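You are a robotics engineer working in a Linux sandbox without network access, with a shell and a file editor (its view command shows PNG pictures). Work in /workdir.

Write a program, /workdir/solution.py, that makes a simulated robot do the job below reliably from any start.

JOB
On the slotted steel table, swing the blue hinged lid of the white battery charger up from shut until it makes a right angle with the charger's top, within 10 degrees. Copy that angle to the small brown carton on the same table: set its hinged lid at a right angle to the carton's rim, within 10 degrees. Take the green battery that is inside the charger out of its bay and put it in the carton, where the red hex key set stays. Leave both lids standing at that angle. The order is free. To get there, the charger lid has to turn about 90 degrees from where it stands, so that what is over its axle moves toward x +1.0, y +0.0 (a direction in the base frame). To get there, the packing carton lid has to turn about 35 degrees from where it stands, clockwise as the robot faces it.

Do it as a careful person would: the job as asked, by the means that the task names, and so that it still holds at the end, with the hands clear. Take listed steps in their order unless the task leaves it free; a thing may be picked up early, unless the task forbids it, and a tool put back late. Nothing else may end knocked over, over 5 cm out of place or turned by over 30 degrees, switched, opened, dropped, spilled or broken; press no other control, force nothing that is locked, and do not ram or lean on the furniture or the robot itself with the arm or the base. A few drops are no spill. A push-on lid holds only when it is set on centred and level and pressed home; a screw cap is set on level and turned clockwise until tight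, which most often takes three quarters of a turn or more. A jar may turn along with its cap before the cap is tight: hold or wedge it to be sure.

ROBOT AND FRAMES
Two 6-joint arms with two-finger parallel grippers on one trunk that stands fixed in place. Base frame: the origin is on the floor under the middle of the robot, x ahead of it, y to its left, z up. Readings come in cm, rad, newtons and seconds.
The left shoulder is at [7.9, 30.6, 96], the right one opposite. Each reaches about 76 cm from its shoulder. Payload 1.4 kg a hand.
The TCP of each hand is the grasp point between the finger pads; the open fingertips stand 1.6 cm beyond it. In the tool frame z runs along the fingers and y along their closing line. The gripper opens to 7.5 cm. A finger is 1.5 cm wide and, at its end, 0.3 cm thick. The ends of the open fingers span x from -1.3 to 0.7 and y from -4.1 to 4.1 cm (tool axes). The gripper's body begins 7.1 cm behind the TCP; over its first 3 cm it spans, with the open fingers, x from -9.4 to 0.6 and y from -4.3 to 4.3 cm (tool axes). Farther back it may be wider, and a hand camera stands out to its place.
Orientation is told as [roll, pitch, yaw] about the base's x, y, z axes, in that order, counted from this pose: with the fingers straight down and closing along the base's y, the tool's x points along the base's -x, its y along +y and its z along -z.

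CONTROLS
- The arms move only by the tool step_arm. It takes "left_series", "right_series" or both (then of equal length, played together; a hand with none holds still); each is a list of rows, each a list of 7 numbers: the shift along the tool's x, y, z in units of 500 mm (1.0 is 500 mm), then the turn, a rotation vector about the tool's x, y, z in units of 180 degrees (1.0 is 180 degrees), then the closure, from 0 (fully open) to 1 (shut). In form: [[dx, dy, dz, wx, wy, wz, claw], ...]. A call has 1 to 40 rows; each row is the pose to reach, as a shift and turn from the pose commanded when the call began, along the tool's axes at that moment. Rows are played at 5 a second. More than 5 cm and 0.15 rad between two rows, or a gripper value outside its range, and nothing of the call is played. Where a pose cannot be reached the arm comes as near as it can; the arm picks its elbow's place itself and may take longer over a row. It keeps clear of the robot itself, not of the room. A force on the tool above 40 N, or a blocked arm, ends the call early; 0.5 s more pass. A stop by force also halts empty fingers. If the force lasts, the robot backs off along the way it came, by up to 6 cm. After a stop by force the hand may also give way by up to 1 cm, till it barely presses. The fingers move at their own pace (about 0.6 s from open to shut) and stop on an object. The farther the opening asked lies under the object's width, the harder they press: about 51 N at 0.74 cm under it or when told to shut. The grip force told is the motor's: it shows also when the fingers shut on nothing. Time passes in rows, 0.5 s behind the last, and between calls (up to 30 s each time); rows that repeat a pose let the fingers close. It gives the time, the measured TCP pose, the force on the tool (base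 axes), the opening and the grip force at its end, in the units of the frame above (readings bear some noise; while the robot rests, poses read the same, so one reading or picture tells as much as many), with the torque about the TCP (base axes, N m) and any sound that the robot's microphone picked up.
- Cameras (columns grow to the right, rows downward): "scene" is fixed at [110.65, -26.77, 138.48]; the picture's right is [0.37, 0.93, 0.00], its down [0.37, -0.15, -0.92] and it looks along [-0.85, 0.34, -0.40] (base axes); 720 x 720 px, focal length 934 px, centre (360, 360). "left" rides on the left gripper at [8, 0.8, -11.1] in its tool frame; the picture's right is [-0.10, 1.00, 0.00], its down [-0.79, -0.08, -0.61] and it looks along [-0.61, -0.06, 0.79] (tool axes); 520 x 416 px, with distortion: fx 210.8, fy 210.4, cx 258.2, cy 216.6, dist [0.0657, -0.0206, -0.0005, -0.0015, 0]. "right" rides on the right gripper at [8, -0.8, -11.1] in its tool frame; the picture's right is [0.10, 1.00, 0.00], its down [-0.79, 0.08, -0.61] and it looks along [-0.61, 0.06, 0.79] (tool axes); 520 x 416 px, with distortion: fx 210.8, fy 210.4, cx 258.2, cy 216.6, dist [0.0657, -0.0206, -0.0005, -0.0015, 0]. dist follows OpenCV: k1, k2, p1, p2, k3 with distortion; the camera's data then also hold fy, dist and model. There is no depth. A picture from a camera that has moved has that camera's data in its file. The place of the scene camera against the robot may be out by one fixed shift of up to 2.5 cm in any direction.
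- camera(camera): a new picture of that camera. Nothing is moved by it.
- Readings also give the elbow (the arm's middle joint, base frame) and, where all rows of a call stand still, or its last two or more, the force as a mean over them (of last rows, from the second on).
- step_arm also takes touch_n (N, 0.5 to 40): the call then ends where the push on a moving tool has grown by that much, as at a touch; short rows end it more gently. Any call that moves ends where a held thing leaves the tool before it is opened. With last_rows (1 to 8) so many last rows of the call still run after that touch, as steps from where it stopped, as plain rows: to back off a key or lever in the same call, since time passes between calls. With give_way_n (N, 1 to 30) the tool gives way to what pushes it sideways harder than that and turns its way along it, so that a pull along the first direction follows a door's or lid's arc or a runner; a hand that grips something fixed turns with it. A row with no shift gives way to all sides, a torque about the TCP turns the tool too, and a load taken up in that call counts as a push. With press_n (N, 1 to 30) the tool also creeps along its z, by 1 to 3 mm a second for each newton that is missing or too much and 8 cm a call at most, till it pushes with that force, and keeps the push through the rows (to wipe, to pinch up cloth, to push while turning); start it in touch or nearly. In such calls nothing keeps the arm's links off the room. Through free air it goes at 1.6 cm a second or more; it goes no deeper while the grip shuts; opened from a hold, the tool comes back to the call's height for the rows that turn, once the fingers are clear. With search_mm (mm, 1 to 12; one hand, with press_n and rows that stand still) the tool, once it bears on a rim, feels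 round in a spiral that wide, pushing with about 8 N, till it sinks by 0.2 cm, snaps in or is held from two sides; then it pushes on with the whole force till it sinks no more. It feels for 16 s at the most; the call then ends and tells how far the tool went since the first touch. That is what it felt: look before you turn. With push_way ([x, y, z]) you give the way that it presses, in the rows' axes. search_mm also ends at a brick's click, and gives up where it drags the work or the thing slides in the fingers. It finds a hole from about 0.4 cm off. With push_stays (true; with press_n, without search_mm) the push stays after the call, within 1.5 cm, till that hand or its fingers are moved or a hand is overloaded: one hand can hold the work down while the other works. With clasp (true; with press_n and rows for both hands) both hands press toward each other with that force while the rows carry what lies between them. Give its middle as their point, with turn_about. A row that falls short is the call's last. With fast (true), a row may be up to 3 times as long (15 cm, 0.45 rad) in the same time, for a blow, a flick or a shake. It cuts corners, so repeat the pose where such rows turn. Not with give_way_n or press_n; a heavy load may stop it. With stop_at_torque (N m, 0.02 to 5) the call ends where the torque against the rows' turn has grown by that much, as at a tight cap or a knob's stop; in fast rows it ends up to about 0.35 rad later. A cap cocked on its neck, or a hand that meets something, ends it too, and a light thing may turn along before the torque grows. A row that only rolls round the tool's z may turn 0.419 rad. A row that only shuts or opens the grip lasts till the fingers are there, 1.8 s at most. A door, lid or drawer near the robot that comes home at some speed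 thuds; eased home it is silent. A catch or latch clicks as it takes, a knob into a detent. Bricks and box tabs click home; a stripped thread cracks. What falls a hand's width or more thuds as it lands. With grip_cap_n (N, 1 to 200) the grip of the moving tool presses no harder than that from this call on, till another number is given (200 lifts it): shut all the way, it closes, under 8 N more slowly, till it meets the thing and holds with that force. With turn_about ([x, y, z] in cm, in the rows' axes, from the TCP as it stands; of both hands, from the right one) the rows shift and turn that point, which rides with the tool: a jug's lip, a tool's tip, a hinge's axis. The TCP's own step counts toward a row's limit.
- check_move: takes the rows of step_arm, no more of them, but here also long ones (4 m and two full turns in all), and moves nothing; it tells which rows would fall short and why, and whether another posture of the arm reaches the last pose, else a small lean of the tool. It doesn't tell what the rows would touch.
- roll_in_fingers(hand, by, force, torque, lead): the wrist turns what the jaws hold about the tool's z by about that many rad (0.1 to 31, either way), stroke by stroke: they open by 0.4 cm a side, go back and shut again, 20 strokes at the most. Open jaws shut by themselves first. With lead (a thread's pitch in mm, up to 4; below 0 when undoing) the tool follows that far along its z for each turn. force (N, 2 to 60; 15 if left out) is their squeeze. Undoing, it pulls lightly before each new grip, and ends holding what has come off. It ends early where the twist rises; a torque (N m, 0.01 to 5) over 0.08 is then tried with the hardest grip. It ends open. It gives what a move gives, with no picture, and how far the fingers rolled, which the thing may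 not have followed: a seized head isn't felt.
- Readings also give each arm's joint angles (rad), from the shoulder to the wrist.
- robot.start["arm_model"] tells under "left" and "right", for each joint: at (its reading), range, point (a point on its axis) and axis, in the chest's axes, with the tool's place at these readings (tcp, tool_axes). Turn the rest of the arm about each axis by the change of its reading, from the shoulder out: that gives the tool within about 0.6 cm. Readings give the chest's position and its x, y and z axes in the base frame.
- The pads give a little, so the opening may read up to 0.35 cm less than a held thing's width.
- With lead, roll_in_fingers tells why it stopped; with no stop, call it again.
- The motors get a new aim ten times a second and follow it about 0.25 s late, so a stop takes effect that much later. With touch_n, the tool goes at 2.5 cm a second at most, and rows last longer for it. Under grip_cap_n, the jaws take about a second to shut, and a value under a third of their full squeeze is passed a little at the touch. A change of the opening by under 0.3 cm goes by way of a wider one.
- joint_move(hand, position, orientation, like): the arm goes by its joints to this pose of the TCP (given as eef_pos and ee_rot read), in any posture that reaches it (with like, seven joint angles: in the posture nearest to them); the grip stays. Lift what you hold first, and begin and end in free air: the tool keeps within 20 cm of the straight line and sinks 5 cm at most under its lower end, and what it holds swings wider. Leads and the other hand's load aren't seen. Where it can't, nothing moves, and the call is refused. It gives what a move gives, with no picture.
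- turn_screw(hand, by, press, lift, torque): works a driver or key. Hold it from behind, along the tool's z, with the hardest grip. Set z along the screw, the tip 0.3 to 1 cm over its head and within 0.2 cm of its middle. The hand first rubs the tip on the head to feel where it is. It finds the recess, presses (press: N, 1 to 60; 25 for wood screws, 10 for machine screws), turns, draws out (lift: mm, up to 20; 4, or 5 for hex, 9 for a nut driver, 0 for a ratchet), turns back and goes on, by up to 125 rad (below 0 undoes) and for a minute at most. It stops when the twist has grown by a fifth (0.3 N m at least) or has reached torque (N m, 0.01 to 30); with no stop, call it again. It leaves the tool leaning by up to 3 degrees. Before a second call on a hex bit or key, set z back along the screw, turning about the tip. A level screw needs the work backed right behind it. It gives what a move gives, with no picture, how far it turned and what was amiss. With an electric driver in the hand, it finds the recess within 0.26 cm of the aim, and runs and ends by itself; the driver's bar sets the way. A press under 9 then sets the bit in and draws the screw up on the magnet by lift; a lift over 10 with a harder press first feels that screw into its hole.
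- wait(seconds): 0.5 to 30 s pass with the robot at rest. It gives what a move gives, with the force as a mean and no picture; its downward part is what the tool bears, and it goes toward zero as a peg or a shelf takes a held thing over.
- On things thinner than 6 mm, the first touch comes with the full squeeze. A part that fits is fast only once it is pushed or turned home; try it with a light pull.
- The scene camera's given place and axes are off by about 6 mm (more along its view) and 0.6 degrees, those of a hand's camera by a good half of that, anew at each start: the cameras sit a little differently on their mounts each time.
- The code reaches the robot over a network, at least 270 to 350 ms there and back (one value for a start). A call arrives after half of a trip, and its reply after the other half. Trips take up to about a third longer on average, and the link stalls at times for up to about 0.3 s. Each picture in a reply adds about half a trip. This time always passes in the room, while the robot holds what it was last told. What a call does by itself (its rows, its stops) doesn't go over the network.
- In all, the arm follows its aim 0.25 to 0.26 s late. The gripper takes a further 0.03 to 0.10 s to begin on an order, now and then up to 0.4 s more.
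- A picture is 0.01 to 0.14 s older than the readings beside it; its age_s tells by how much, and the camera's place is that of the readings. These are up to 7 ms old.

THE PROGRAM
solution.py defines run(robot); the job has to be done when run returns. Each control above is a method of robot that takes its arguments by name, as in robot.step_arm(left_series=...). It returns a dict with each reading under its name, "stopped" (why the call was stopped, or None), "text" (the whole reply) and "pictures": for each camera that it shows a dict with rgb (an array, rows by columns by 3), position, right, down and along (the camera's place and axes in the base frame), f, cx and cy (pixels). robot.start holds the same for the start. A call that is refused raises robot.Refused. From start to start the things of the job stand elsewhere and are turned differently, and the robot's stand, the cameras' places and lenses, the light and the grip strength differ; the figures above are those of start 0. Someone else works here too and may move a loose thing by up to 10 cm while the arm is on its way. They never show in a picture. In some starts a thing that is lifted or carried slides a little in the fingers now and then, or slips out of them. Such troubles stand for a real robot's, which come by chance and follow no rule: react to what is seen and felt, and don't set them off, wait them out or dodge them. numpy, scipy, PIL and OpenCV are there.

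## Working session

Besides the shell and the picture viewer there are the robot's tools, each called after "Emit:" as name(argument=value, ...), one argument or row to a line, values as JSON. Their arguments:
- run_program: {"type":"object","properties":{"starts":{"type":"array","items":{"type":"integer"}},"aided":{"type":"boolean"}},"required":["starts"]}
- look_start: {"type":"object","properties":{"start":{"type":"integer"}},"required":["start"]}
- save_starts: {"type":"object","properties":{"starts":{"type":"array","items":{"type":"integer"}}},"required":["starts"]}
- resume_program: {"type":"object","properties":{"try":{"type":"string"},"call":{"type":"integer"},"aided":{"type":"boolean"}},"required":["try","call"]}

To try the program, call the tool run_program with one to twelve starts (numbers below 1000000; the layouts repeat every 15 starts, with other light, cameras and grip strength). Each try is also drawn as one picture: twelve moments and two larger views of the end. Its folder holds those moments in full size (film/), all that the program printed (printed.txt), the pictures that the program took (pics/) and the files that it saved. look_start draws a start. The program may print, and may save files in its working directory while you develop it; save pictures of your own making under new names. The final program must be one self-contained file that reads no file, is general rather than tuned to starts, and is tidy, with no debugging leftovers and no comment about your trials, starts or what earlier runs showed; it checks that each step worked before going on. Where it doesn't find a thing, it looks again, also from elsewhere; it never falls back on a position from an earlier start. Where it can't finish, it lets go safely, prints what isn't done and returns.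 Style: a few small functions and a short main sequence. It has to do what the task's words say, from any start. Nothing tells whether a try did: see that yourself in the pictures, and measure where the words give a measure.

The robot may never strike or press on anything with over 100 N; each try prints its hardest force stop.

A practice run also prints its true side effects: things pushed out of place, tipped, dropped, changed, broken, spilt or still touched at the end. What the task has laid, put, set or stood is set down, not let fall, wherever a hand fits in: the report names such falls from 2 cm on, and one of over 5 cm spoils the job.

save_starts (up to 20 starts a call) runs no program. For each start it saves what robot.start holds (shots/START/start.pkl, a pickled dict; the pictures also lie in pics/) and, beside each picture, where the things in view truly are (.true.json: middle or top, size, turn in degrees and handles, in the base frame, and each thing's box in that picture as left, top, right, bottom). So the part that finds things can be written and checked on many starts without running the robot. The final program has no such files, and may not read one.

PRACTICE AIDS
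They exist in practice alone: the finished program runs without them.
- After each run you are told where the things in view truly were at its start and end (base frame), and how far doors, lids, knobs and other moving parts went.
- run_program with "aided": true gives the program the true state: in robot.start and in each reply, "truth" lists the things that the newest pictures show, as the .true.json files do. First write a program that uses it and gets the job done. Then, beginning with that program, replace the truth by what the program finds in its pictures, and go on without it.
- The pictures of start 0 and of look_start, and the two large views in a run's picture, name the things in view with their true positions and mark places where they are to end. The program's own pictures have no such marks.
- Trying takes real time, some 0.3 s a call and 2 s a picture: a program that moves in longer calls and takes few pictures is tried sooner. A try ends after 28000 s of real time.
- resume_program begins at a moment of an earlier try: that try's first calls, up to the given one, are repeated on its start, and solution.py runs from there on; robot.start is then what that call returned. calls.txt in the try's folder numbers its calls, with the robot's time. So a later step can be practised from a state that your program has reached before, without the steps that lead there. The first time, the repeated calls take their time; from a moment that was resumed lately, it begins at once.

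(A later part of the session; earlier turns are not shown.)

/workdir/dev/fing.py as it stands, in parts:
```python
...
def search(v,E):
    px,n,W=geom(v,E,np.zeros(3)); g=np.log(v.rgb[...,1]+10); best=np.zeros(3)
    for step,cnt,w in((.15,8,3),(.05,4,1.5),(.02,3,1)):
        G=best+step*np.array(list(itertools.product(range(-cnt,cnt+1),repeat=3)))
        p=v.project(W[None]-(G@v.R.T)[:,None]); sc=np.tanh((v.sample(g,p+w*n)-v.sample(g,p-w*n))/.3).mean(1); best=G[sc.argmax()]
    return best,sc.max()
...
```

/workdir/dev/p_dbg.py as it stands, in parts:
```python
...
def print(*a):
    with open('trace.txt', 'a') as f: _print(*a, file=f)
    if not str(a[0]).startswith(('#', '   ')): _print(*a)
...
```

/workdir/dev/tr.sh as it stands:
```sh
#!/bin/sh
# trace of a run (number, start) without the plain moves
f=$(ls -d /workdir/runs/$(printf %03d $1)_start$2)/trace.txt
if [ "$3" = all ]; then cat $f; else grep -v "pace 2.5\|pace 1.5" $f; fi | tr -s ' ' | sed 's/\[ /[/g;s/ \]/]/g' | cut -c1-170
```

Emit:
run_program(
  starts=[302,308,312,303,309,304,307,310],
  aided=true,
)

```text
start 302: the program ran to its end; ended at 269 s after 87 calls; force stops 0; side effects: none; picture: runs/017_start302/film.png
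truly, at the start (base frame, cm): charger lid middle [56.0, -17.0, 91.2], turned to 0.1 degrees (shut 0.0, open 105.0); packing carton lid middle [49.6, 29.1, 97.6], turned to 125.0 degrees (shut 0.0, open 125.0); packing carton middle [50.5, 17.7, 88.0], turned 4.0 degrees; battery charger middle [55.2, -17.0, 88.2], turned -90.0 degrees; hex key set middle [47.0, 17.4, 86.7], turned -86.0 degrees; battery charger cord middle [67.9, -20.9, 86.5]; alkaline battery middle [69.3, 20.8, 87.9], turned -140.0 degrees; alkaline battery middle [69.3, 15.1, 87.9], turned -115.0 degrees; battery tray middle [74.5, 18.0, 85.8], turned -88.0 degrees; limit switch roller lever middle [79.3, 56.6, 87.6], turned to -0.0 degrees (shut 0.0, open 9.0); rechargeable battery middle [74.5, 14.9, 87.9], turned -65.0 degrees
truly, at the end (base frame, cm): charger lid middle [59.5, -17.0, 95.8], turned to 90.9 degrees (shut 0.0, open 105.0); packing carton lid middle [50.0, 24.7, 98.9], turned to 90.9 degrees (shut 0.0, open 125.0); rechargeable battery middle [57.8, 17.9, 87.8], turned -55.0 degrees; packing carton middle [50.5, 17.7, 88.0], turned 4.0 degrees; hex key set middle [47.0, 17.4, 86.7], turned -86.0 degrees; second sprung charger contact middle [59.7, -20.0, 95.8], slid to -0.0 (shut 0.0, open 0.2); battery charger middle [55.2, -17.0, 88.2], turned -90.0 degrees; first sprung charger contact middle [59.7, -14.0, 95.8], slid to -0.0 (shut 0.0, open 0.2); battery charger cord middle [67.8, -20.9, 86.5]; alkaline battery middle [69.3, 20.8, 87.9], turned -140.0 degrees; alkaline battery middle [69.3, 15.1, 87.9], turned -115.0 degrees
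truly, parts that move: charger lid turns from 0 (shut) to 105 (open) degrees: 0.1 at the start, 0 to 90.9 on the way, 90.9 at the end; packing carton lid turns from 0 (shut) to 125 (open) degrees: 125 at the start, 90.9 to 125 on the way, 90.9 at the end; limit switch roller lever turns from 0 (shut) to 9 (open) degrees: -0 at the start, -0 to -0 on the way, -0 at the end; second sprung charger contact slides from 0 (shut) to 2 (open) mm: -0 at the start, -0 to -0 on the way, -0 at the end; first sprung charger contact slides from 0 (shut) to 2 (open) mm: -0 at the start, -0 to -0 on the way, -0 at the end
stow_battery: there is no room or reach for the hand
Done: standing the charger's lid upright
Done: standing the carton's lid upright
Done: putting the battery in the carton
Done: clearing the hands

start 308: the program ran to its end; ended at 279 s after 89 calls; force stops 0; side effects: none; picture: runs/017_start308/film.png
truly, at the start (base frame, cm): charger lid middle [61.0, -22.0, 91.2], turned to 0.1 degrees (shut 0.0, open 105.0); packing carton lid middle [55.4, 21.5, 97.6], turned to 125.0 degrees (shut 0.0, open 125.0); packing carton middle [55.8, 10.1, 88.0], turned 2.0 degrees; battery charger middle [60.2, -22.0, 88.2], turned -90.0 degrees; hex key set middle [52.3, 10.0, 86.7], turned -88.0 degrees; battery charger cord middle [72.9, -25.9, 86.5]; alkaline battery middle [74.3, 15.8, 87.9], turned -140.0 degrees; alkaline battery middle [74.3, 10.1, 87.9], turned -115.0 degrees; battery charger plug middle [82.9, -30.0, 87.1], turned -90.0 degrees; battery tray middle [79.5, 13.0, 85.8], turned -88.0 degrees; rechargeable battery middle [79.5, 9.9, 87.9], turned -65.0 degrees
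truly, at the end (base frame, cm): charger lid middle [64.4, -22.0, 95.8], turned to 90.6 degrees (shut 0.0, open 105.0); packing carton lid middle [55.6, 17.2, 98.9], turned to 91.2 degrees (shut 0.0, open 125.0); rechargeable battery middle [57.8, 10.1, 87.8], turned -27.0 degrees; packing carton middle [55.8, 10.1, 88.0], turned 2.0 degrees; second sprung charger contact middle [64.6, -25.0, 95.8], slid to -0.0 (shut 0.0, open 0.2); battery charger middle [60.2, -22.0, 88.2], turned -91.0 degrees; hex key set middle [52.3, 10.0, 86.7], turned -88.0 degrees; first sprung charger contact middle [64.7, -19.0, 95.8], slid to -0.0 (shut 0.0, open 0.2)
truly, parts that move: charger lid turns from 0 (shut) to 105 (open) degrees: 0.1 at the start, 0.1 to 91.4 on the way, 90.6 at the end; packing carton lid turns from 0 (shut) to 125 (open) degrees: 125 at the start, 91.2 to 125 on the way, 91.2 at the end; second sprung charger contact slides from 0 (shut) to 2 (open) mm: -0 at the start, -0 to -0 on the way, -0 at the end; first sprung charger contact slides from 0 (shut) to 2 (open) mm: -0 at the start, -0 to -0 on the way, -0 at the end
stow_battery: the right hand stopped short (stopped in row 8 (right hand): the held thing left the tool; the commanded pose is now the measured one)
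stow_battery: the right hand cannot reach there
Done: standing the charger's lid upright
Done: standing the carton's lid upright
Done: putting the battery in the carton
Done: clearing the hands

start 312: the program ran to its end; ended at 207 s after 67 calls; force stops 0; side effects: none; picture: runs/017_start312/film.png
truly, at the start (base frame, cm): charger lid middle [51.0, -22.0, 91.2], turned to 0.1 degrees (shut 0.0, open 105.0); packing carton lid middle [49.8, 21.8, 97.6], turned to 125.0 degrees (shut 0.0, open 125.0); packing carton middle [45.2, 11.4, 88.0], turned -24.0 degrees; battery charger middle [50.2, -22.0, 88.2], turned -90.0 degrees; hex key set middle [42.0, 12.8, 86.7], turned -114.0 degrees; alkaline battery middle [64.3, 15.8, 87.9], turned -140.0 degrees; battery charger cord middle [62.9, -25.9, 86.5]; alkaline battery middle [64.3, 10.1, 87.9], turned -115.0 degrees; battery tray middle [69.5, 13.0, 85.8], turned -88.0 degrees; rechargeable battery middle [69.5, 9.9, 87.9], turned -65.0 degrees; alkaline battery middle [74.7, 15.4, 87.9], turned -40.0 degrees; zinc carbon battery middle [74.7, 9.7, 87.9], turned -15.0 degrees; limit switch roller lever middle [74.3, 51.6, 87.6], turned to -0.0 degrees (shut 0.0, open 9.0); optical fibre middle [80.0, 44.8, 91.0]; torch head middle [77.3, 57.7, 90.1], turned -90.0 degrees; torch bulb middle [81.5, 3.0, 86.9], turned -90.0 degrees
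truly, at the end (base frame, cm): charger lid middle [54.2, -22.0, 95.8], turned to 88.3 degrees (shut 0.0, open 105.0); packing carton lid middle [48.0, 17.8, 98.9], turned to 90.5 degrees (shut 0.0, open 125.0); rechargeable battery middle [50.5, 10.6, 87.8], turned -35.0 degrees; packing carton middle [45.2, 11.4, 88.0], turned -24.0 degrees; second sprung charger contact middle [54.3, -25.0, 95.7], slid to -0.0 (shut 0.0, open 0.2); battery charger middle [50.1, -21.9, 88.2], turned -91.0 degrees; first sprung charger contact middle [54.5, -19.0, 95.7], slid to -0.0 (shut 0.0, open 0.2); hex key set middle [42.0, 12.8, 86.7], turned -114.0 degrees; battery charger cord middle [62.7, -26.0, 86.5]; alkaline battery middle [64.3, 15.8, 87.9], turned -140.0 degrees; battery charger plug middle [72.9, -30.0, 87.1], turned -90.0 degrees; alkaline battery middle [64.3, 10.1, 87.9], turned -115.0 degrees
truly, parts that move: charger lid turns from 0 (shut) to 105 (open) degrees: 0.1 at the start, 0.1 to 88.6 on the way, 88.3 at the end; packing carton lid turns from 0 (shut) to 125 (open) degrees: 125 at the start, 90.5 to 125 on the way, 90.5 at the end; limit switch roller lever turns from 0 (shut) to 9 (open) degrees: -0 at the start, -0 to -0 on the way, -0 at the end; second sprung charger contact slides from 0 (shut) to 2 (open) mm: -0 at the start, -0 to -0 on the way, -0 at the end; first sprung charger contact slides from 0 (shut) to 2 (open) mm: -0 at the start, -0 to -0 on the way, -0 at the end
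Done: standing the charger's lid upright
Done: standing the carton's lid upright
Done: putting the battery in the carton
Done: clearing the hands

start 303: the program ran to its end; ended at 281 s after 94 calls; force stops 0; side effects: none; picture: runs/017_start303/film.png
truly, at the start (base frame, cm): charger lid middle [61.0, -17.0, 91.2], turned to 0.1 degrees (shut 0.0, open 105.0); packing carton lid middle [59.2, 14.7, 97.6], turned to 125.0 degrees (shut 0.0, open 125.0); packing carton middle [57.0, 3.5, 88.0], turned -11.0 degrees; battery charger middle [60.2, -17.0, 88.2], turned -90.0 degrees; hex key set middle [53.6, 4.2, 86.7], turned -101.0 degrees; battery charger cord middle [72.9, -20.9, 86.5]; alkaline battery middle [74.3, 20.8, 87.9], turned -140.0 degrees; alkaline battery middle [74.3, 15.1, 87.9], turned -115.0 degrees; battery tray middle [79.5, 18.0, 85.8], turned -88.0 degrees; rechargeable battery middle [79.5, 14.9, 87.9], turned -65.0 degrees; battery charger plug middle [82.9, -25.0, 87.1], turned -90.0 degrees
truly, at the end (base frame, cm): charger lid middle [64.3, -17.0, 95.8], turned to 88.8 degrees (shut 0.0, open 105.0); packing carton lid middle [58.4, 10.3, 98.9], turned to 90.5 degrees (shut 0.0, open 125.0); rechargeable battery middle [57.8, 1.0, 87.8], turned -49.0 degrees; packing carton middle [57.0, 3.5, 88.0], turned -11.0 degrees; second sprung charger contact middle [64.5, -20.0, 95.7], slid to -0.0 (shut 0.0, open 0.2); battery charger middle [60.2, -16.9, 88.2], turned -91.0 degrees; first sprung charger contact middle [64.6, -14.0, 95.7], slid to -0.0 (shut 0.0, open 0.2); hex key set middle [53.6, 4.2, 86.7], turned -101.0 degrees
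truly, parts that move: charger lid turns from 0 (shut) to 105 (open) degrees: 0.1 at the start, 0.1 to 88.8 on the way, 88.8 at the end; packing carton lid turns from 0 (shut) to 125 (open) degrees: 125 at the start, 90.5 to 125 on the way, 90.5 at the end; second sprung charger contact slides from 0 (shut) to 2 (open) mm: -0 at the start, -0 to -0 on the way, -0 at the end; first sprung charger contact slides from 0 (shut) to 2 (open) mm: -0 at the start, -0 to -0 on the way, -0 at the end
stand_lid: there is no room or reach for the hand
stow_battery: the right hand stopped short (stopped in row 7 (right hand): the held thing left the tool; the commanded pose is now the measured one)
stow_battery: the right hand cannot reach there
Done: standing the charger's lid upright
Done: standing the carton's lid upright
Done: putting the battery in the carton
Done: clearing the hands

start 309: the program ran to its end; ended at 195 s after 62 calls; force stops 0; side effects: none; picture: runs/017_start309/film.png
truly, at the start (base frame, cm): charger lid middle [61.0, -27.0, 91.2], turned to 0.1 degrees (shut 0.0, open 105.0); packing carton lid middle [54.8, 3.3, 97.6], turned to 125.0 degrees (shut 0.0, open 125.0); packing carton middle [53.6, -8.0, 88.0], turned -6.0 degrees; battery charger middle [60.2, -27.0, 88.2], turned -90.0 degrees; hex key set middle [50.1, -7.6, 86.7], turned -96.0 degrees; battery charger cord middle [72.9, -30.9, 86.5]; alkaline battery middle [74.3, 10.8, 87.9], turned -140.0 degrees; alkaline battery middle [74.3, 5.1, 87.9], turned -115.0 degrees
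truly, at the end (base frame, cm): charger lid middle [64.1, -27.0, 95.7], turned to 86.0 degrees (shut 0.0, open 105.0); packing carton lid middle [54.4, -0.8, 98.9], turned to 92.1 degrees (shut 0.0, open 125.0); rechargeable battery middle [57.1, -8.9, 87.8], turned -48.0 degrees; packing carton middle [53.6, -8.0, 88.0], turned -6.0 degrees; second sprung charger contact middle [64.4, -30.0, 95.7], slid to -0.0 (shut 0.0, open 0.2); battery charger middle [60.2, -27.1, 88.2], turned -89.0 degrees; first sprung charger contact middle [64.3, -24.0, 95.7], slid to -0.0 (shut 0.0, open 0.2); hex key set middle [50.1, -7.6, 86.7], turned -96.0 degrees; battery charger cord middle [72.9, -30.9, 86.5]
truly, parts that move: charger lid turns from 0 (shut) to 105 (open) degrees: 0.1 at the start, 0 to 90.2 on the way, 86 at the end; packing carton lid turns from 0 (shut) to 125 (open) degrees: 125 at the start, 92.1 to 125 on the way, 92.1 at the end; second sprung charger contact slides from 0 (shut) to 2 (open) mm: -0 at the start, -0 to -0 on the way, -0 at the end; first sprung charger contact slides from 0 (shut) to 2 (open) mm: -0 at the start, -0 to -0 on the way, -0 at the end
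Done: standing the charger's lid upright
Done: standing the carton's lid upright
Done: putting the battery in the carton
Done: clearing the hands

start 304: the program ran to its end; ended at 232 s after 69 calls; force stops 0; side effects: none; picture: runs/017_start304/film.png
truly, at the start (base frame, cm): charger lid middle [61.0, -17.0, 91.2], turned to 0.1 degrees (shut 0.0, open 105.0); packing carton lid middle [58.2, 14.8, 97.6], turned to 125.0 degrees (shut 0.0, open 125.0); packing carton middle [55.3, 3.8, 88.0], turned -15.0 degrees; battery charger middle [60.2, -17.0, 88.2], turned -90.0 degrees; hex key set middle [51.9, 4.7, 86.7], turned -105.0 degrees; battery charger cord middle [72.9, -20.9, 86.5]; alkaline battery middle [74.3, 20.8, 87.9], turned -140.0 degrees; alkaline battery middle [74.3, 15.1, 87.9], turned -115.0 degrees; battery tray middle [79.5, 18.0, 85.8], turned -88.0 degrees; rechargeable battery middle [79.5, 14.9, 87.9], turned -65.0 degrees; battery charger plug middle [82.9, -25.0, 87.1], turned -90.0 degrees
truly, at the end (base frame, cm): charger lid middle [64.5, -17.0, 95.8], turned to 91.8 degrees (shut 0.0, open 105.0); packing carton lid middle [57.1, 10.5, 98.9], turned to 90.4 degrees (shut 0.0, open 125.0); rechargeable battery middle [58.8, 4.9, 87.8], turned -46.0 degrees; packing carton middle [55.3, 3.8, 88.0], turned -15.0 degrees; second sprung charger contact middle [64.7, -20.0, 95.8], slid to -0.0 (shut 0.0, open 0.2); battery charger middle [60.2, -17.0, 88.2], turned -90.0 degrees; hex key set middle [51.9, 4.7, 86.7], turned -105.0 degrees; first sprung charger contact middle [64.8, -14.0, 95.8], slid to -0.0 (shut 0.0, open 0.2)
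truly, parts that move: charger lid turns from 0 (shut) to 105 (open) degrees: 0.1 at the start, 0 to 92 on the way, 91.8 at the end; packing carton lid turns from 0 (shut) to 125 (open) degrees: 125 at the start, 90.4 to 125 on the way, 90.4 at the end; second sprung charger contact slides from 0 (shut) to 2 (open) mm: -0 at the start, -0 to -0 on the way, -0 at the end; first sprung charger contact slides from 0 (shut) to 2 (open) mm: -0 at the start, -0 to -0 on the way, -0 at the end
Done: standing the charger's lid upright
Done: standing the carton's lid upright
Done: putting the battery in the carton
Done: clearing the hands

start 307: the program ran to its end; ended at 197 s after 67 calls; force stops 0; side effects: none; picture: runs/017_start307/film.png
truly, at the start (base frame, cm): charger lid middle [56.0, -22.0, 91.2], turned to 0.1 degrees (shut 0.0, open 105.0); packing carton lid middle [58.6, 9.5, 97.6], turned to 125.0 degrees (shut 0.0, open 125.0); packing carton middle [50.2, 1.9, 88.0], turned -48.0 degrees; battery charger middle [55.2, -22.0, 88.2], turned -90.0 degrees; hex key set middle [47.9, 4.5, 86.7], turned -138.0 degrees; battery charger cord middle [67.9, -25.9, 86.5]; alkaline battery middle [69.3, 15.8, 87.9], turned -140.0 degrees; alkaline battery middle [69.3, 10.1, 87.9], turned -115.0 degrees; battery charger plug middle [77.9, -30.0, 87.1], turned -90.0 degrees; battery tray middle [74.5, 13.0, 85.8], turned -88.0 degrees; rechargeable battery middle [74.5, 9.9, 87.9], turned -65.0 degrees; alkaline battery middle [79.7, 15.4, 87.9], turned -40.0 degrees; zinc carbon battery middle [79.7, 9.7, 87.9], turned -15.0 degrees
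truly, at the end (base frame, cm): charger lid middle [61.7, -21.9, 95.8], turned to 89.4 degrees (shut 0.0, open 105.0); packing carton lid middle [55.6, 6.7, 98.9], turned to 92.4 degrees (shut 0.0, open 125.0); rechargeable battery middle [54.5, -0.5, 87.8], turned -62.0 degrees; packing carton middle [50.2, 1.9, 88.0], turned -48.0 degrees; second sprung charger contact middle [61.9, -24.9, 95.7], slid to -0.0 (shut 0.0, open 0.2); battery charger middle [57.6, -21.8, 88.2], turned -92.0 degrees; first sprung charger contact middle [62.0, -18.9, 95.7], slid to -0.0 (shut 0.0, open 0.2); hex key set middle [47.9, 4.5, 86.7], turned -138.0 degrees; battery charger cord middle [69.9, -26.1, 86.6]; alkaline battery middle [69.3, 15.8, 87.9], turned -140.0 degrees
truly, parts that move: charger lid turns from 0 (shut) to 105 (open) degrees: 0.1 at the start, 0.1 to 103.5 on the way, 89.4 at the end; packing carton lid turns from 0 (shut) to 125 (open) degrees: 125 at the start, 92.4 to 125 on the way, 92.4 at the end; second sprung charger contact slides from 0 (shut) to 2 (open) mm: -0 at the start, -0 to -0 on the way, -0 at the end; first sprung charger contact slides from 0 (shut) to 2 (open) mm: -0 at the start, -0 to -0 on the way, -0 at the end
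Done: standing the charger's lid upright
Done: standing the carton's lid upright
Done: putting the battery in the carton
Done: clearing the hands

start 310: the program ran to its end; ended at 373 s after 117 calls; force stops 0; side effects: rechargeable battery was let fall 2 cm into its place; picture: runs/017_start310/film.png
truly, at the start (base frame, cm): charger lid middle [61.0, -17.0, 91.2], turned to 0.1 degrees (shut 0.0, open 105.0); packing carton lid middle [58.3, 22.6, 97.6], turned to 125.0 degrees (shut 0.0, open 125.0); packing carton middle [53.7, 12.2, 88.0], turned -24.0 degrees; battery charger middle [60.2, -17.0, 88.2], turned -90.0 degrees; hex key set middle [50.5, 13.6, 86.7], turned -114.0 degrees; battery charger cord middle [72.9, -20.9, 86.5]; battery charger plug middle [82.9, -25.0, 87.1], turned -90.0 degrees; alkaline battery middle [74.3, 20.8, 87.9], turned -140.0 degrees
truly, at the end (base frame, cm): charger lid middle [64.2, -16.9, 95.8], turned to 87.8 degrees (shut 0.0, open 105.0); packing carton lid middle [56.5, 18.7, 98.9], turned to 91.0 degrees (shut 0.0, open 125.0); rechargeable battery middle [55.2, 10.2, 87.8], turned -42.0 degrees; packing carton middle [53.7, 12.2, 88.0], turned -24.0 degrees; hex key set middle [50.5, 13.6, 86.7], turned -114.0 degrees; second sprung charger contact middle [64.4, -19.9, 95.7], slid to -0.0 (shut 0.0, open 0.2); battery charger middle [60.2, -16.9, 88.2], turned -91.0 degrees; first sprung charger contact middle [64.5, -13.9, 95.7], slid to -0.0 (shut 0.0, open 0.2); battery charger cord middle [72.8, -20.9, 86.5]
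truly, parts that move: charger lid turns from 0 (shut) to 105 (open) degrees: 0.1 at the start, 0 to 90 on the way, 87.8 at the end; packing carton lid turns from 0 (shut) to 125 (open) degrees: 125 at the start, 91 to 125 on the way, 91 at the end; first sprung charger contact slides from 0 (shut) to 2 (open) mm: -0 at the start, -0 to -0 on the way, -0 at the end; second sprung charger contact slides from 0 (shut) to 2 (open) mm: -0 at the start, -0 to -0 on the way, -0 at the end
stow_battery: the right hand stopped short (stopped in row 6 (right hand): the held thing left the tool; the commanded pose is now the measured one)
stow_battery: there is no room or reach for the hand
stow_battery: there is no room or reach for the hand
Done: standing the charger's lid upright
Done: standing the carton's lid upright
Done: putting the battery in the carton
Done: clearing the hands
```

```bash
cd /workdir/dev; ./tr.sh 17 308 all | sed -n '/battery \[/,/^#6[0-9]/p' | cut -c1-150 | head -60; echo ======; ./tr.sh 17 307 all | head -52 | cut -c1-150
```

```text
#24 right battery [60.79 -18.3 88.72] standing charger [64.78 -21.32 91.72] 89.9 | true [([61.0, -19.0, 88.7], -91.0, 0), ([79.5, 9.9, 87.9], -65.0, 0
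 chose right (0, 55, (-0.6, 0, 1.8))
#25 grip right (4.6,) -> 4.59 0.0
#26 t=76.3 move right pace 2.5 to [56.1 -18.27 93.39] err [-0.22 0.09 -0.29] F [0.5, -0.8, 1.0] open 4.59
#27 t=76.3 look right at [55.88 -18.19 93.15] lean [1.13 0.8 0.52] sag [-0.34 0.39 -0.23]
#27 right battery [60.81 -18.36 88.74] standing charger [64.79 -21.4 91.73] 89.5 | true [([61.0, -19.0, 88.7], -91.0, 0), ([79.5, 9.9, 87.9], -65.0, 0
#28 t=80.4 move right pace 1.0 to [60.21 -18.36 90.54] err [-0.08 0.29 0.14] F [-4.9, -0.2, 0.5] open 4.59
#29 t=82.1 move right pace 1.0 to [60.21 -18.36 90.54] err [0.18 0.02 0.15] F [-5.2, -0.4, 0.9] open 4.59
#30 t=83.7 move right pace 1.0 to [60.21 -18.36 90.54] err [0.12 -0.04 0.14] F [3.3, 1.1, -1.5] open 4.59
#31 grip right (0, 30) -> 2.51 28.7
 !! stopped in row 8 (right hand): the held thing left the tool; the commanded pose is now the measured one []
stow_battery: the right hand stopped short (stopped in row 8 (right hand): the held thing left the tool; the commanded pose is now the measured one)
#33 grip right (0, 30) -> 0.06 0.1
#34 grip right (2.56,) -> 2.55 0.1
#35 t=96.6 move right pace 1.0 to [57.07 -18.37 96.08] err [-0.04 -0.07 0.05] F [4.7, 1.1, 0.2] open 2.55
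#36 grip right (7.5,) -> 7.5 0.0
#37 scene charger [63.69 -23.04 91.73] yaw -1.8 angle 89.4 merit 46 | true [64.9 -22. 91.7] yaw -1.0 angle 90.6
#37 scene carton [54.61 16.38 91.2] yaw 91.8 angle 124.5 merit 141 | true [55.6 17.1 91.1] yaw 92.0 angle 125.0 keys [1.6 5.6]
#38 t=107.4 move right pace 2.5 to [32. -36. 103.] err [0. -0.13 0.49] F [-1.1, 0.4, -2.4] open 7.5
#39 grip right (7.5,) -> 7.5 0.0
#40 t=109.7 look right at [32.04 -36.15 103.55] lean [1.13 0.8 0.52] sag [-0.03 0.61 0.24]
#40 right battery [61.04 -17.89 88.74] standing charger [64.94 -21.02 91.74] 91.3 | true [([60.9, -18.8, 88.7], -86.0, 0)]
 chose right (8, 55, (-0.6, 0, 1.8))
#41 grip right (4.6,) -> 4.61 0.0
#42 t=119.0 move right pace 2.5 to [56.37 -18.4 93.41] err [-0.28 -0.09 -0.24] F [-4.1, -1.9, -0.3] open 4.61
#43 t=119.0 look right at [56.06 -18.55 93.13] lean [1.01 0.91 0.45] sag [-0.36 0.35 -0.21]
#43 right battery [60.9 -18.33 88.71] standing charger [64.81 -21.44 91.71] 90.8 | true [([60.9, -18.8, 88.7], -86.0, 0), ([79.5, 9.9, 87.9], -65.0, 0
#44 t=122.7 move right pace 1.0 to [60.3 -18.4 90.51] err [-0.3 0.17 -0.22] F [-4.3, -0.9, 0.9] open 4.61
#45 t=124.4 move right pace 1.0 to [60.3 -18.4 90.51] err [0.13 0.01 0.11] F [-2.1, 0.0, 1.2] open 4.61
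#46 t=126.1 move right pace 1.0 to [60.3 -18.4 90.51] err [0.12 0.02 0.11] F [-4.5, -0.5, 0.1] open 4.61
#47 grip right (0, 30) -> 2.52 29.4
#48 t=131.9 move right pace 0.7 to [60.43 -18.41 94.05] err [-0.16 -0.09 -0.74] F [-0.4, 0.1, -2.9] open 2.52
#49 t=133.9 move right pace 1.5 to [57.17 -18.8 96.34] err [-0.06 -0.15 -0.7] F [4.2, 1.5, -0.7] open 2.52
#50 scene charger [63.71 -23.11 91.72] yaw -1.6 angle 89.2 merit 48 | true [64.9 -22. 91.7] yaw -1.0 angle 90.6
#50 scene carton [54.63 16.37 91.19] yaw 91.8 angle 124.4 merit 143 | true [55.6 17.1 91.1] yaw 92.0 angle 125.0 keys [1.6 5.6]
 chose right (0, 30, ((-7.0), (-2.0), (-5.8)))
#51 t=164.7 move right pace 2.5 to [56.66 9.01 97.82] err [-0.04 0.13 -0.21] F [-8.0, -5.9, -2.0] open 2.52
#52 t=164.7 look right at [56.62 9.14 97.61] lean [1.01 0.91 0.45] sag [-0.51 0.2 0.06]
#52 right carton [55.05 18.03 91.47] yaw 92.1 angle 122.2 merit 92 | true [55.6 17.1 91.1] yaw 92.0 angle 125.0 keys [1.45 5.45]
#53 t=170.3 move right pace 1.0 to [57.15 10.66 90.92] err [-0.27 -0.22 -0.62] F [1.4, -0.1, 0.8] open 2.52
#54 t=172.1 move right pace 0.3 to [57.15 10.66 89.97] err [-0.07 0.08 0.17] F [-2.5, -2.1, 2.5] open 2.52
#55 grip right (4.32,) -> 4.28 0.1
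stow_battery: the right hand cannot reach there
#56 grip right (6.78,) -> 6.8 0.0
#57 t=180.0 move right pace 1.0 to [55.73 7.74 92.47] err [0.06 0.03 0.06] F [6.7, 3.5, 0.7] open 6.8
#58 grip right (7.5,) -> 7.51 0.0
#59 scene charger [63.64 -23.15 91.69] yaw -1.7 angle 89.6 merit 50 | true [64.9 -22. 91.7] yaw -1.0 angle 90.6
#59 scene carton [54.63 16.41 91.2] yaw 91.9 angle 124.5 merit 131 | true [55.6 17.1 91.1] yaw 92.0 angle 125.0 keys [1.75 5.75]
#60 t=192.1 move right pace 2.5 to [32. -36. 103.] err [0.06 -0.2 1.1] F [0.8, 0.1, -1.4] open 7.51
#65 right battery [57.26 11.19 88.2] standing charger [63.65 -23.14 91.7] 89.2 | true [([57.8, 10.1, 87.8], -27.0, 0), ([79.5, 9.9, 87.9], -65.0, 0)]
#66 scene charger [63.63 -23.12 91.69] yaw -1.7 angle 89.9 merit 50 | true [64.9 -22. 91.7] yaw -1.0 angle 90.6
======
#1 scene charger [59.33 -21.65 91.71] yaw 0.0 angle -0.5 merit 49 | true [60. -22. 91.7] yaw 0.0 angle 0.1
#1 scene carton [54.71 7.04 91.15] yaw 42.1 angle 124.6 merit 120 | true [55.4 6.6 91.1] yaw 42.0 angle 125.0 keys [2.2 6.2]
#2 t=10.7 move right pace 2.5 to [32. -36.04 103.] err [-0.38 0.13 0.08] F [1.5, 1.7, -2.4] open 7.49
#3 grip right (7.5,) -> 7.49 0.0
#4 t=17.2 move left pace 2.5 to [32. 35.96 103.] err [-0.22 0.09 0.27] F [0.6, -0.1, -0.7] open 7.51
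#5 grip left (7.5,) -> 7.51 0.1
#6 scene charger [59.3 -21.65 91.7] yaw 0.0 angle -0.5 merit 49 | true [60. -22. 91.7] yaw 0.0 angle 0.1
#6 scene carton [54.76 7. 91.17] yaw 42.1 angle 124.5 merit 122 | true [55.4 6.6 91.1] yaw 42.0 angle 125.0 keys [2.2 6.2]
 chose right (0, 0, 46, 10)
#7 grip right (6.0,) -> 5.99 0.1
#8 t=28.6 move right pace 2.5 to [48.48 -21.66 102.64] err [0.1 0.13 0.45] F [-4.2, -2.3, -1.5] open 5.99
#9 t=28.6 look right at [47.73 -21.52 102.7] lean [2.48 1.88 -2.48] sag [-0.85 0.01 -0.4]
#9 right charger [59.72 -21.57 91.68] yaw 0.1 angle -0.7 merit 60 | true [60. -22. 91.7] yaw 0.0 angle 0.1
 chose right (0, 0, 46, 10)
#10 t=33.1 move right pace 2.5 to [46.77 -21.58 94.39] err [-0.07 -0.22 -0.18] F [0.2, -1.1, 1.6] open 5.99
#11 t=33.1 look right at [46.7 -21.5 93.96] lean [2.87 1.79 -1.87] sag [-0.71 -0.08 -0.9]
#11 right charger [59.62 -21.79 91.47] yaw 0.1 angle 1.1 merit 52 | true [60. -22. 91.7] yaw 0.0 angle 0.1
#12 t=37.2 move right pace 1.0 to [51.02 -21.81 91.93] err [-0.08 0.04 -0.18] F [-4.9, -1.2, 0.4] open 5.99
#13 t=38.9 move right pace 1.0 to [51.02 -21.81 91.93] err [-0.07 0.05 -0.1] F [-1.9, 0.1, -1.5] open 5.99
#14 grip right (0.0, 2) -> 3.57 6.7
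#15 t=48.7 move right pace 0.6 to [58.79 -21.77 99.91] err [-1.31 0.23 -0.79] F [-8.2, -0.4, -0.9] open 3.56
#16 right charger [61.89 -21.68 91.73] yaw -0.6 angle 65.2 merit 62 | true [62.2 -22. 91.7] yaw -1.0 angle 66.2
#17 t=54.2 move right pace 0.6 to [62.16 -21.77 99.18] err [0.17 0.26 0.76] F [-8.2, -0.7, -1.7] open 3.61
#18 right charger [61.89 -21.58 91.83] yaw -1.7 angle 102.9 merit 63 | true [62.3 -22. 91.7] yaw -2.0 angle 103.5
#19 t=59.7 move right pace 0.6 to [60.45 -21.77 99.74] err [0.73 0.39 0.45] F [5.3, 1.1, 1.1] open 3.61
#20 right charger [61.83 -21.5 91.8] yaw -1.8 angle 95.2 merit 48 | true [62.3 -22. 91.7] yaw -2.0 angle 95.3
#21 t=65.2 move right pace 0.6 to [59.74 -21.77 99.85] err [0.67 0.12 0.36] F [6.7, 2.0, 1.4] open 3.61
#22 right charger [61.88 -21.68 91.76] yaw -0.0 angle 89.4 merit 46 | true [62.3 -22. 91.7] yaw -2.0 angle 89.4
#23 grip right (6.0,) -> 6.02 0.1
#24 t=72.0 move right pace 1.5 to [56.67 -21.8 103.59] err [0.33 0.15 -0.1] F [6.7, 0.4, 1.7] open 6.02
 chose right (0, 0, 46, 10)
#25 t=74.8 move right pace 2.5 to [51.07 -21.69 102.71] err [-0.05 0.06 -0.23] F [4.2, 1.7, 1.7] open 6.02
#26 t=74.8 look right at [50.97 -21.98 102.56] lean [2.45 1.98 -2.6] sag [-0.89 -0.05 -0.58]
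#26 right charger [61.89 -21.63 91.72] yaw -0.5 angle 89.0 merit 47 | true [62.3 -22. 91.7] yaw -2.0 angle 89.5
#27 t=74.8 look right at [50.98 -21.95 102.51] lean [2.44 1.96 -2.51] sag [-0.88 -0.03 -0.62]
#27 right battery [57.92 -18.56 88.71] standing charger [61.88 -21.63 91.7] 88.8 | true [([58.4, -18.8, 88.7], -92.0, 0), ([74.5, 9.9, 87.9], -65.0, 0
 chose right (0, 55, (-0.6, 0, 1.8))
#28 grip right (4.6,) -> 4.59 0.1
#29 t=83.7 move right pace 2.5 to [53.23 -18.49 93.38] err [-0.06 -0.02 -0.3] F [0.4, -0.8, 2.9] open 4.59
#30 t=83.7 look right at [53.23 -18.39 93.1] lean [2.53 1.74 -2.25] sag [-0.75 -0.19 -0.77]
#30 right battery [58.11 -18.73 88.73] standing charger [62.05 -21.81 91.73] 88.2 | true [([58.4, -18.8, 88.7], -92.0, 0), ([74.5, 9.9, 87.9], -65.0, 
#31 t=87.9 move right pace 1.0 to [57.51 -18.72 90.53] err [-0.06 -0.04 0.05] F [-3.7, -0.6, -0.1] open 4.59
#32 grip right (0, 30) -> 2.5 27.5
#33 t=94.0 move right pace 0.7 to [57.63 -18.66 94.26] err [0.03 -0.04 0.07] F [0.2, -0.3, -2.8] open 2.5
#34 t=96.0 move right pace 1.5 to [54.33 -18.6 96.52] err [-0.12 -0.02 -0.03] F [4.0, -0.2, -0.5] open 2.5
#35 scene charger [61.31 -21.47 91.75] yaw -1.2 angle 88.8 merit 53 | true [62.3 -22. 91.7] yaw -2.0 angle 89.4
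#35 scene carton [54.75 7.06 91.15] yaw 42.1 angle 124.6 merit 94 | true [55.4 6.6 91.1] yaw 42.0 angle 125.0 keys [2.2 6.2]
 chose right (7, 0, ((-5.0), (-5.0), (-5.8)))
#36 t=109.5 move right pace 2.5 to [54.16 -0.05 98.15] err [-0.08 0.17 0.26] F [-5.7, -3.1, -2.9] open 2.5
#37 t=109.5 look right at [53.9 -0.3 98.11] lean [2.15 2.83 -2.79] sag [-0.82 -0.59 -0.83]
#37 right carton [54.71 6.79 91.04] yaw 42.3 angle 124.9 merit 72 | true [55.4 6.6 91.1] yaw 42.0 angle 125.0 keys [1.75 5.75]
#38 t=115.5 move right pace 1.0 to [54.16 -0.34 90.85] err [-0.42 -0.1 -0.72] F [-0.9, 0.0, 1.6] open 2.5
```

```bash
cd /workdir/runs; for d in 01[0-7]_start*; do [ -f $d/trace.txt ] || continue; python3 - $d <<'E'
import sys,re
L=open(sys.argv[1]+'/trace.txt').read().split('\n')
for i,l in enumerate(L):
    if re.search(r'grip \w+ \(0\.0, 2\)|grip \w+ \(0, [1-9]\)',l):
        f=lambda s: re.sub(r'\s+',' ',s)
        pre=f(L[i-1]); out=[sys.argv[1][:3]+':'+sys.argv[1][9:], re.search(r'to \[.*?\] err \[.*?\]',pre).group(0) if 'err' in pre else '', f(l).split('->')[1]]
        for m in L[i+1:i+5]:
            m=f(m)
            if 'move' in m: out.append(re.search(r'to \[.*?\] err \[.*?\]',m).group(0)+' '+m.split('open')[1])
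            if 'true' in m: out.append('T'+m.split('true')[1]); break
        print(*out); break
E
done
```

```text
010:0 to [ 51.05 -17.13 91.9 ] err [0.03 0. 0.04]  3.57 4.8 to [ 59.19 -17.12 99.37] err [-0.35 -0.11 0.45]  3.59 to [ 55.23 -17.13 103.31] err [-0.17 -0.09 -0.18]  5.99 to [ 48.71 -17.12 101.37] err [-0.13 -0.11 0.07]  5.99
010:2 to [ 49.72 -17.14 91.9 ] err [ 0.11 -0.01 0.07]  3.58 6.1 to [ 57.85 -17.11 99.36] err [-0.25 -0.33 0.34]  3.6 to [ 54.11 -17.26 103.18] err [ 0.03 -0.15 0.08]  5.99 to [ 47.38 -17.13 101.35] err [-0.43 -0.02 -0.08]  5.99
010:3 to [ 57.51 -17.85 91.9 ] err [ 0.01 -0.01 0.07]  3.71 6.5 to [ 65.56 -16.6 99.42] err [-0.11 -0.85 0.44]  3.6 to [ 61.97 -17.59 103.35] err [ 0.12 -0.06 -0.17]  6.0 to [ 55.21 -18.19 101.42] err [0.07 0.24 0.23]  6.0
010:6 to [ 51.35 -22.24 91.91] err [-0.04 -0.02 0.05]  3.59 4.5 to [ 59.49 -22.19 99.4 ] err [-0.35 -0.3 0.37]  3.59 to [ 55.54 -22.41 103.38] err [-0.23 0.08 0.11]  5.98 to [ 49.02 -22.24 101.4 ] err [-0.06 0. 0.11]  5.98
011:105 to [ 51.15 -17.03 91.93] err [ 0.07 -0.02 -0.12]  3.58 4.2 to [ 59.47 -17.09 99.23] err [-0.22 -0.17 0.53]  3.61 to [ 55.68 -17.22 103.27] err [-0.03 -0.14 0.1 ]  5.98 to [ 48.8 -17. 101.74] err [0. 0.07 0.25]  5.98
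011:107 to [ 49.7 -17.04 91.89] err [-0.03 0.1 -0.04]  3.63 6.0 to [ 58.03 -17.03 99.36] err [-0.25 -0.29 0.38]  3.58 to [ 54.48 -17.17 103.13] err [ 0.08 0.12 -0.37]  5.99 to [ 47.36 -17.04 101.87] err [-0.03 0.03 0.16]  5.99
011:111 to [ 51.95 -22.42 91.93] err [-0.05 0. 0.03]  3.57 5.3 to [ 60.26 -22.41 99.21] err [ 0.19 -0.33 0.6 ]  3.6 to [ 56.82 -22.72 103.36] err [-0.22 -0.09 -0.36]  5.97 to [ 49.6 -22.4 101.72] err [ 0.13 -0.08 -0.02]  5.97
011:116 to [ 51.02 -21.65 91.93] err [-0.04 -0.12 -0.07]  3.58 6.5 to [ 59.35 -21.65 99.35] err [-0.13 -0.1 0.44]  3.58 to [ 55.63 -21.74 103.28] err [ 0.13 0.03 -0.09]  5.97 to [ 48.68 -21.64 101.86] err [-0.11 -0.04 0.05]  5.97
014:120 to [ 51.06 -17.13 91.93] err [ 0.01 -0. -0.02]  3.59 6.6 to [ 58.84 -17.13 100.03] err [-0.4 -0.15 -0.11]  3.63 T [ 59.9 -17. 91.8] yaw 0.0 angle 85.1
014:122 to [ 49.35 -17.01 91.96] err [-0.07 0.01 -0.11]  3.6 5.2 to [ 57.12 -16.93 99.77] err [-0.23 -0.47 0.1 ]  3.58 T [ 60. -17. 91.7] yaw -1.0 angle 86.8
014:126 to [ 51.44 -22.46 91.98] err [ 0.07 -0.15 0.19]  3.63 2.4 to [ 59.21 -22.41 99.94] err [-0.25 -0.21 0. ]  3.62 T [ 59.9 -22. 91.7] yaw 0.0 angle 86.2
014:131 to [ 51.04 -21.6 91.96] err [0.08 0. 0.02]  3.6 4.8 to [ 58.8 -21.58 99.86] err [-0.34 -0.28 0.09]  3.6 T [ 60. -22. 91.8] yaw -1.0 angle 88.3
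016:300 to [ 50.8 -16.99 91.98] err [ 0.01 -0.09 -0.03]  3.6 4.7 to [ 58.57 -16.93 99.89] err [-0.23 -0.26 -0.11]  3.61 T [ 60. -17. 91.7] yaw 0.0 angle 86.3
017:302 to [ 49.68 -17.17 91.98] err [-0.2 -0.02 -0.25]  3.64 6.0 to [ 57.44 -17.18 99.76] err [-0.29 -0.25 -0.17]  3.64 T [ 60. -17. 91.7] yaw 0.0 angle 90.7
017:303 to [ 57.86 -17.14 91.83] err [-0.09 -0.04 -0.2 ]  3.6 5.5 to [ 65.61 -17.12 99.88] err [-0.33 -0.38 -0.11]  3.61 T [ 64.9 -17. 91.8] yaw -1.0 angle 88.6
017:304 to [ 57.27 -16.64 91.83] err [-0.18 -0.04 -0.23]  3.59 5.1 to [ 65.02 -16.65 99.92] err [-0.52 -0.2 -0.09]  3.59 T [ 65. -17. 91.7] yaw 0.0 angle 87.3
017:307 to [ 51.02 -21.81 91.93] err [-0.07 0.05 -0.1 ]  3.57 6.7 to [ 58.79 -21.77 99.91] err [-1.31 0.23 -0.79]  3.56 T [ 62.2 -22. 91.7] yaw -1.0 angle 66.2
017:308 to [ 56.33 -21.36 91.98] err [-0.09 0.01 -0.08]  3.63 5.4 to [ 64.1 -21.37 99.78] err [-0.43 -0.06 0.07]  3.63 T [ 65. -22. 91.7] yaw -1.0 angle 85.9
017:309 to [ 56.75 -26.68 91.93] err [-0.01 -0.09 0.07]  3.63 5.5 to [ 64.5 -26.21 99.8 ] err [-0.25 -0.06 0.01]  3.62 T [ 64.9 -27. 91.7] yaw 1.0 angle 89.6
017:310 to [ 54.36 -17.59 91.98] err [ 0.04 0.01 -0.02]  3.58 5.6 to [ 62.12 -17.57 99.71] err [-0.39 -0.34 -0.01]  3.6 T [ 64.9 -17. 91.7] yaw -1.0 angle 85.3
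017:312 to [ 45.42 -21.78 91.96] err [-0.11 -0.09 -0.17]  3.6 6.7 to [ 53.19 -21.76 99.73] err [-0.52 -0.21 -0.09]  3.6 T [ 54.9 -22. 91.8] yaw -1.0 angle 88.6
```

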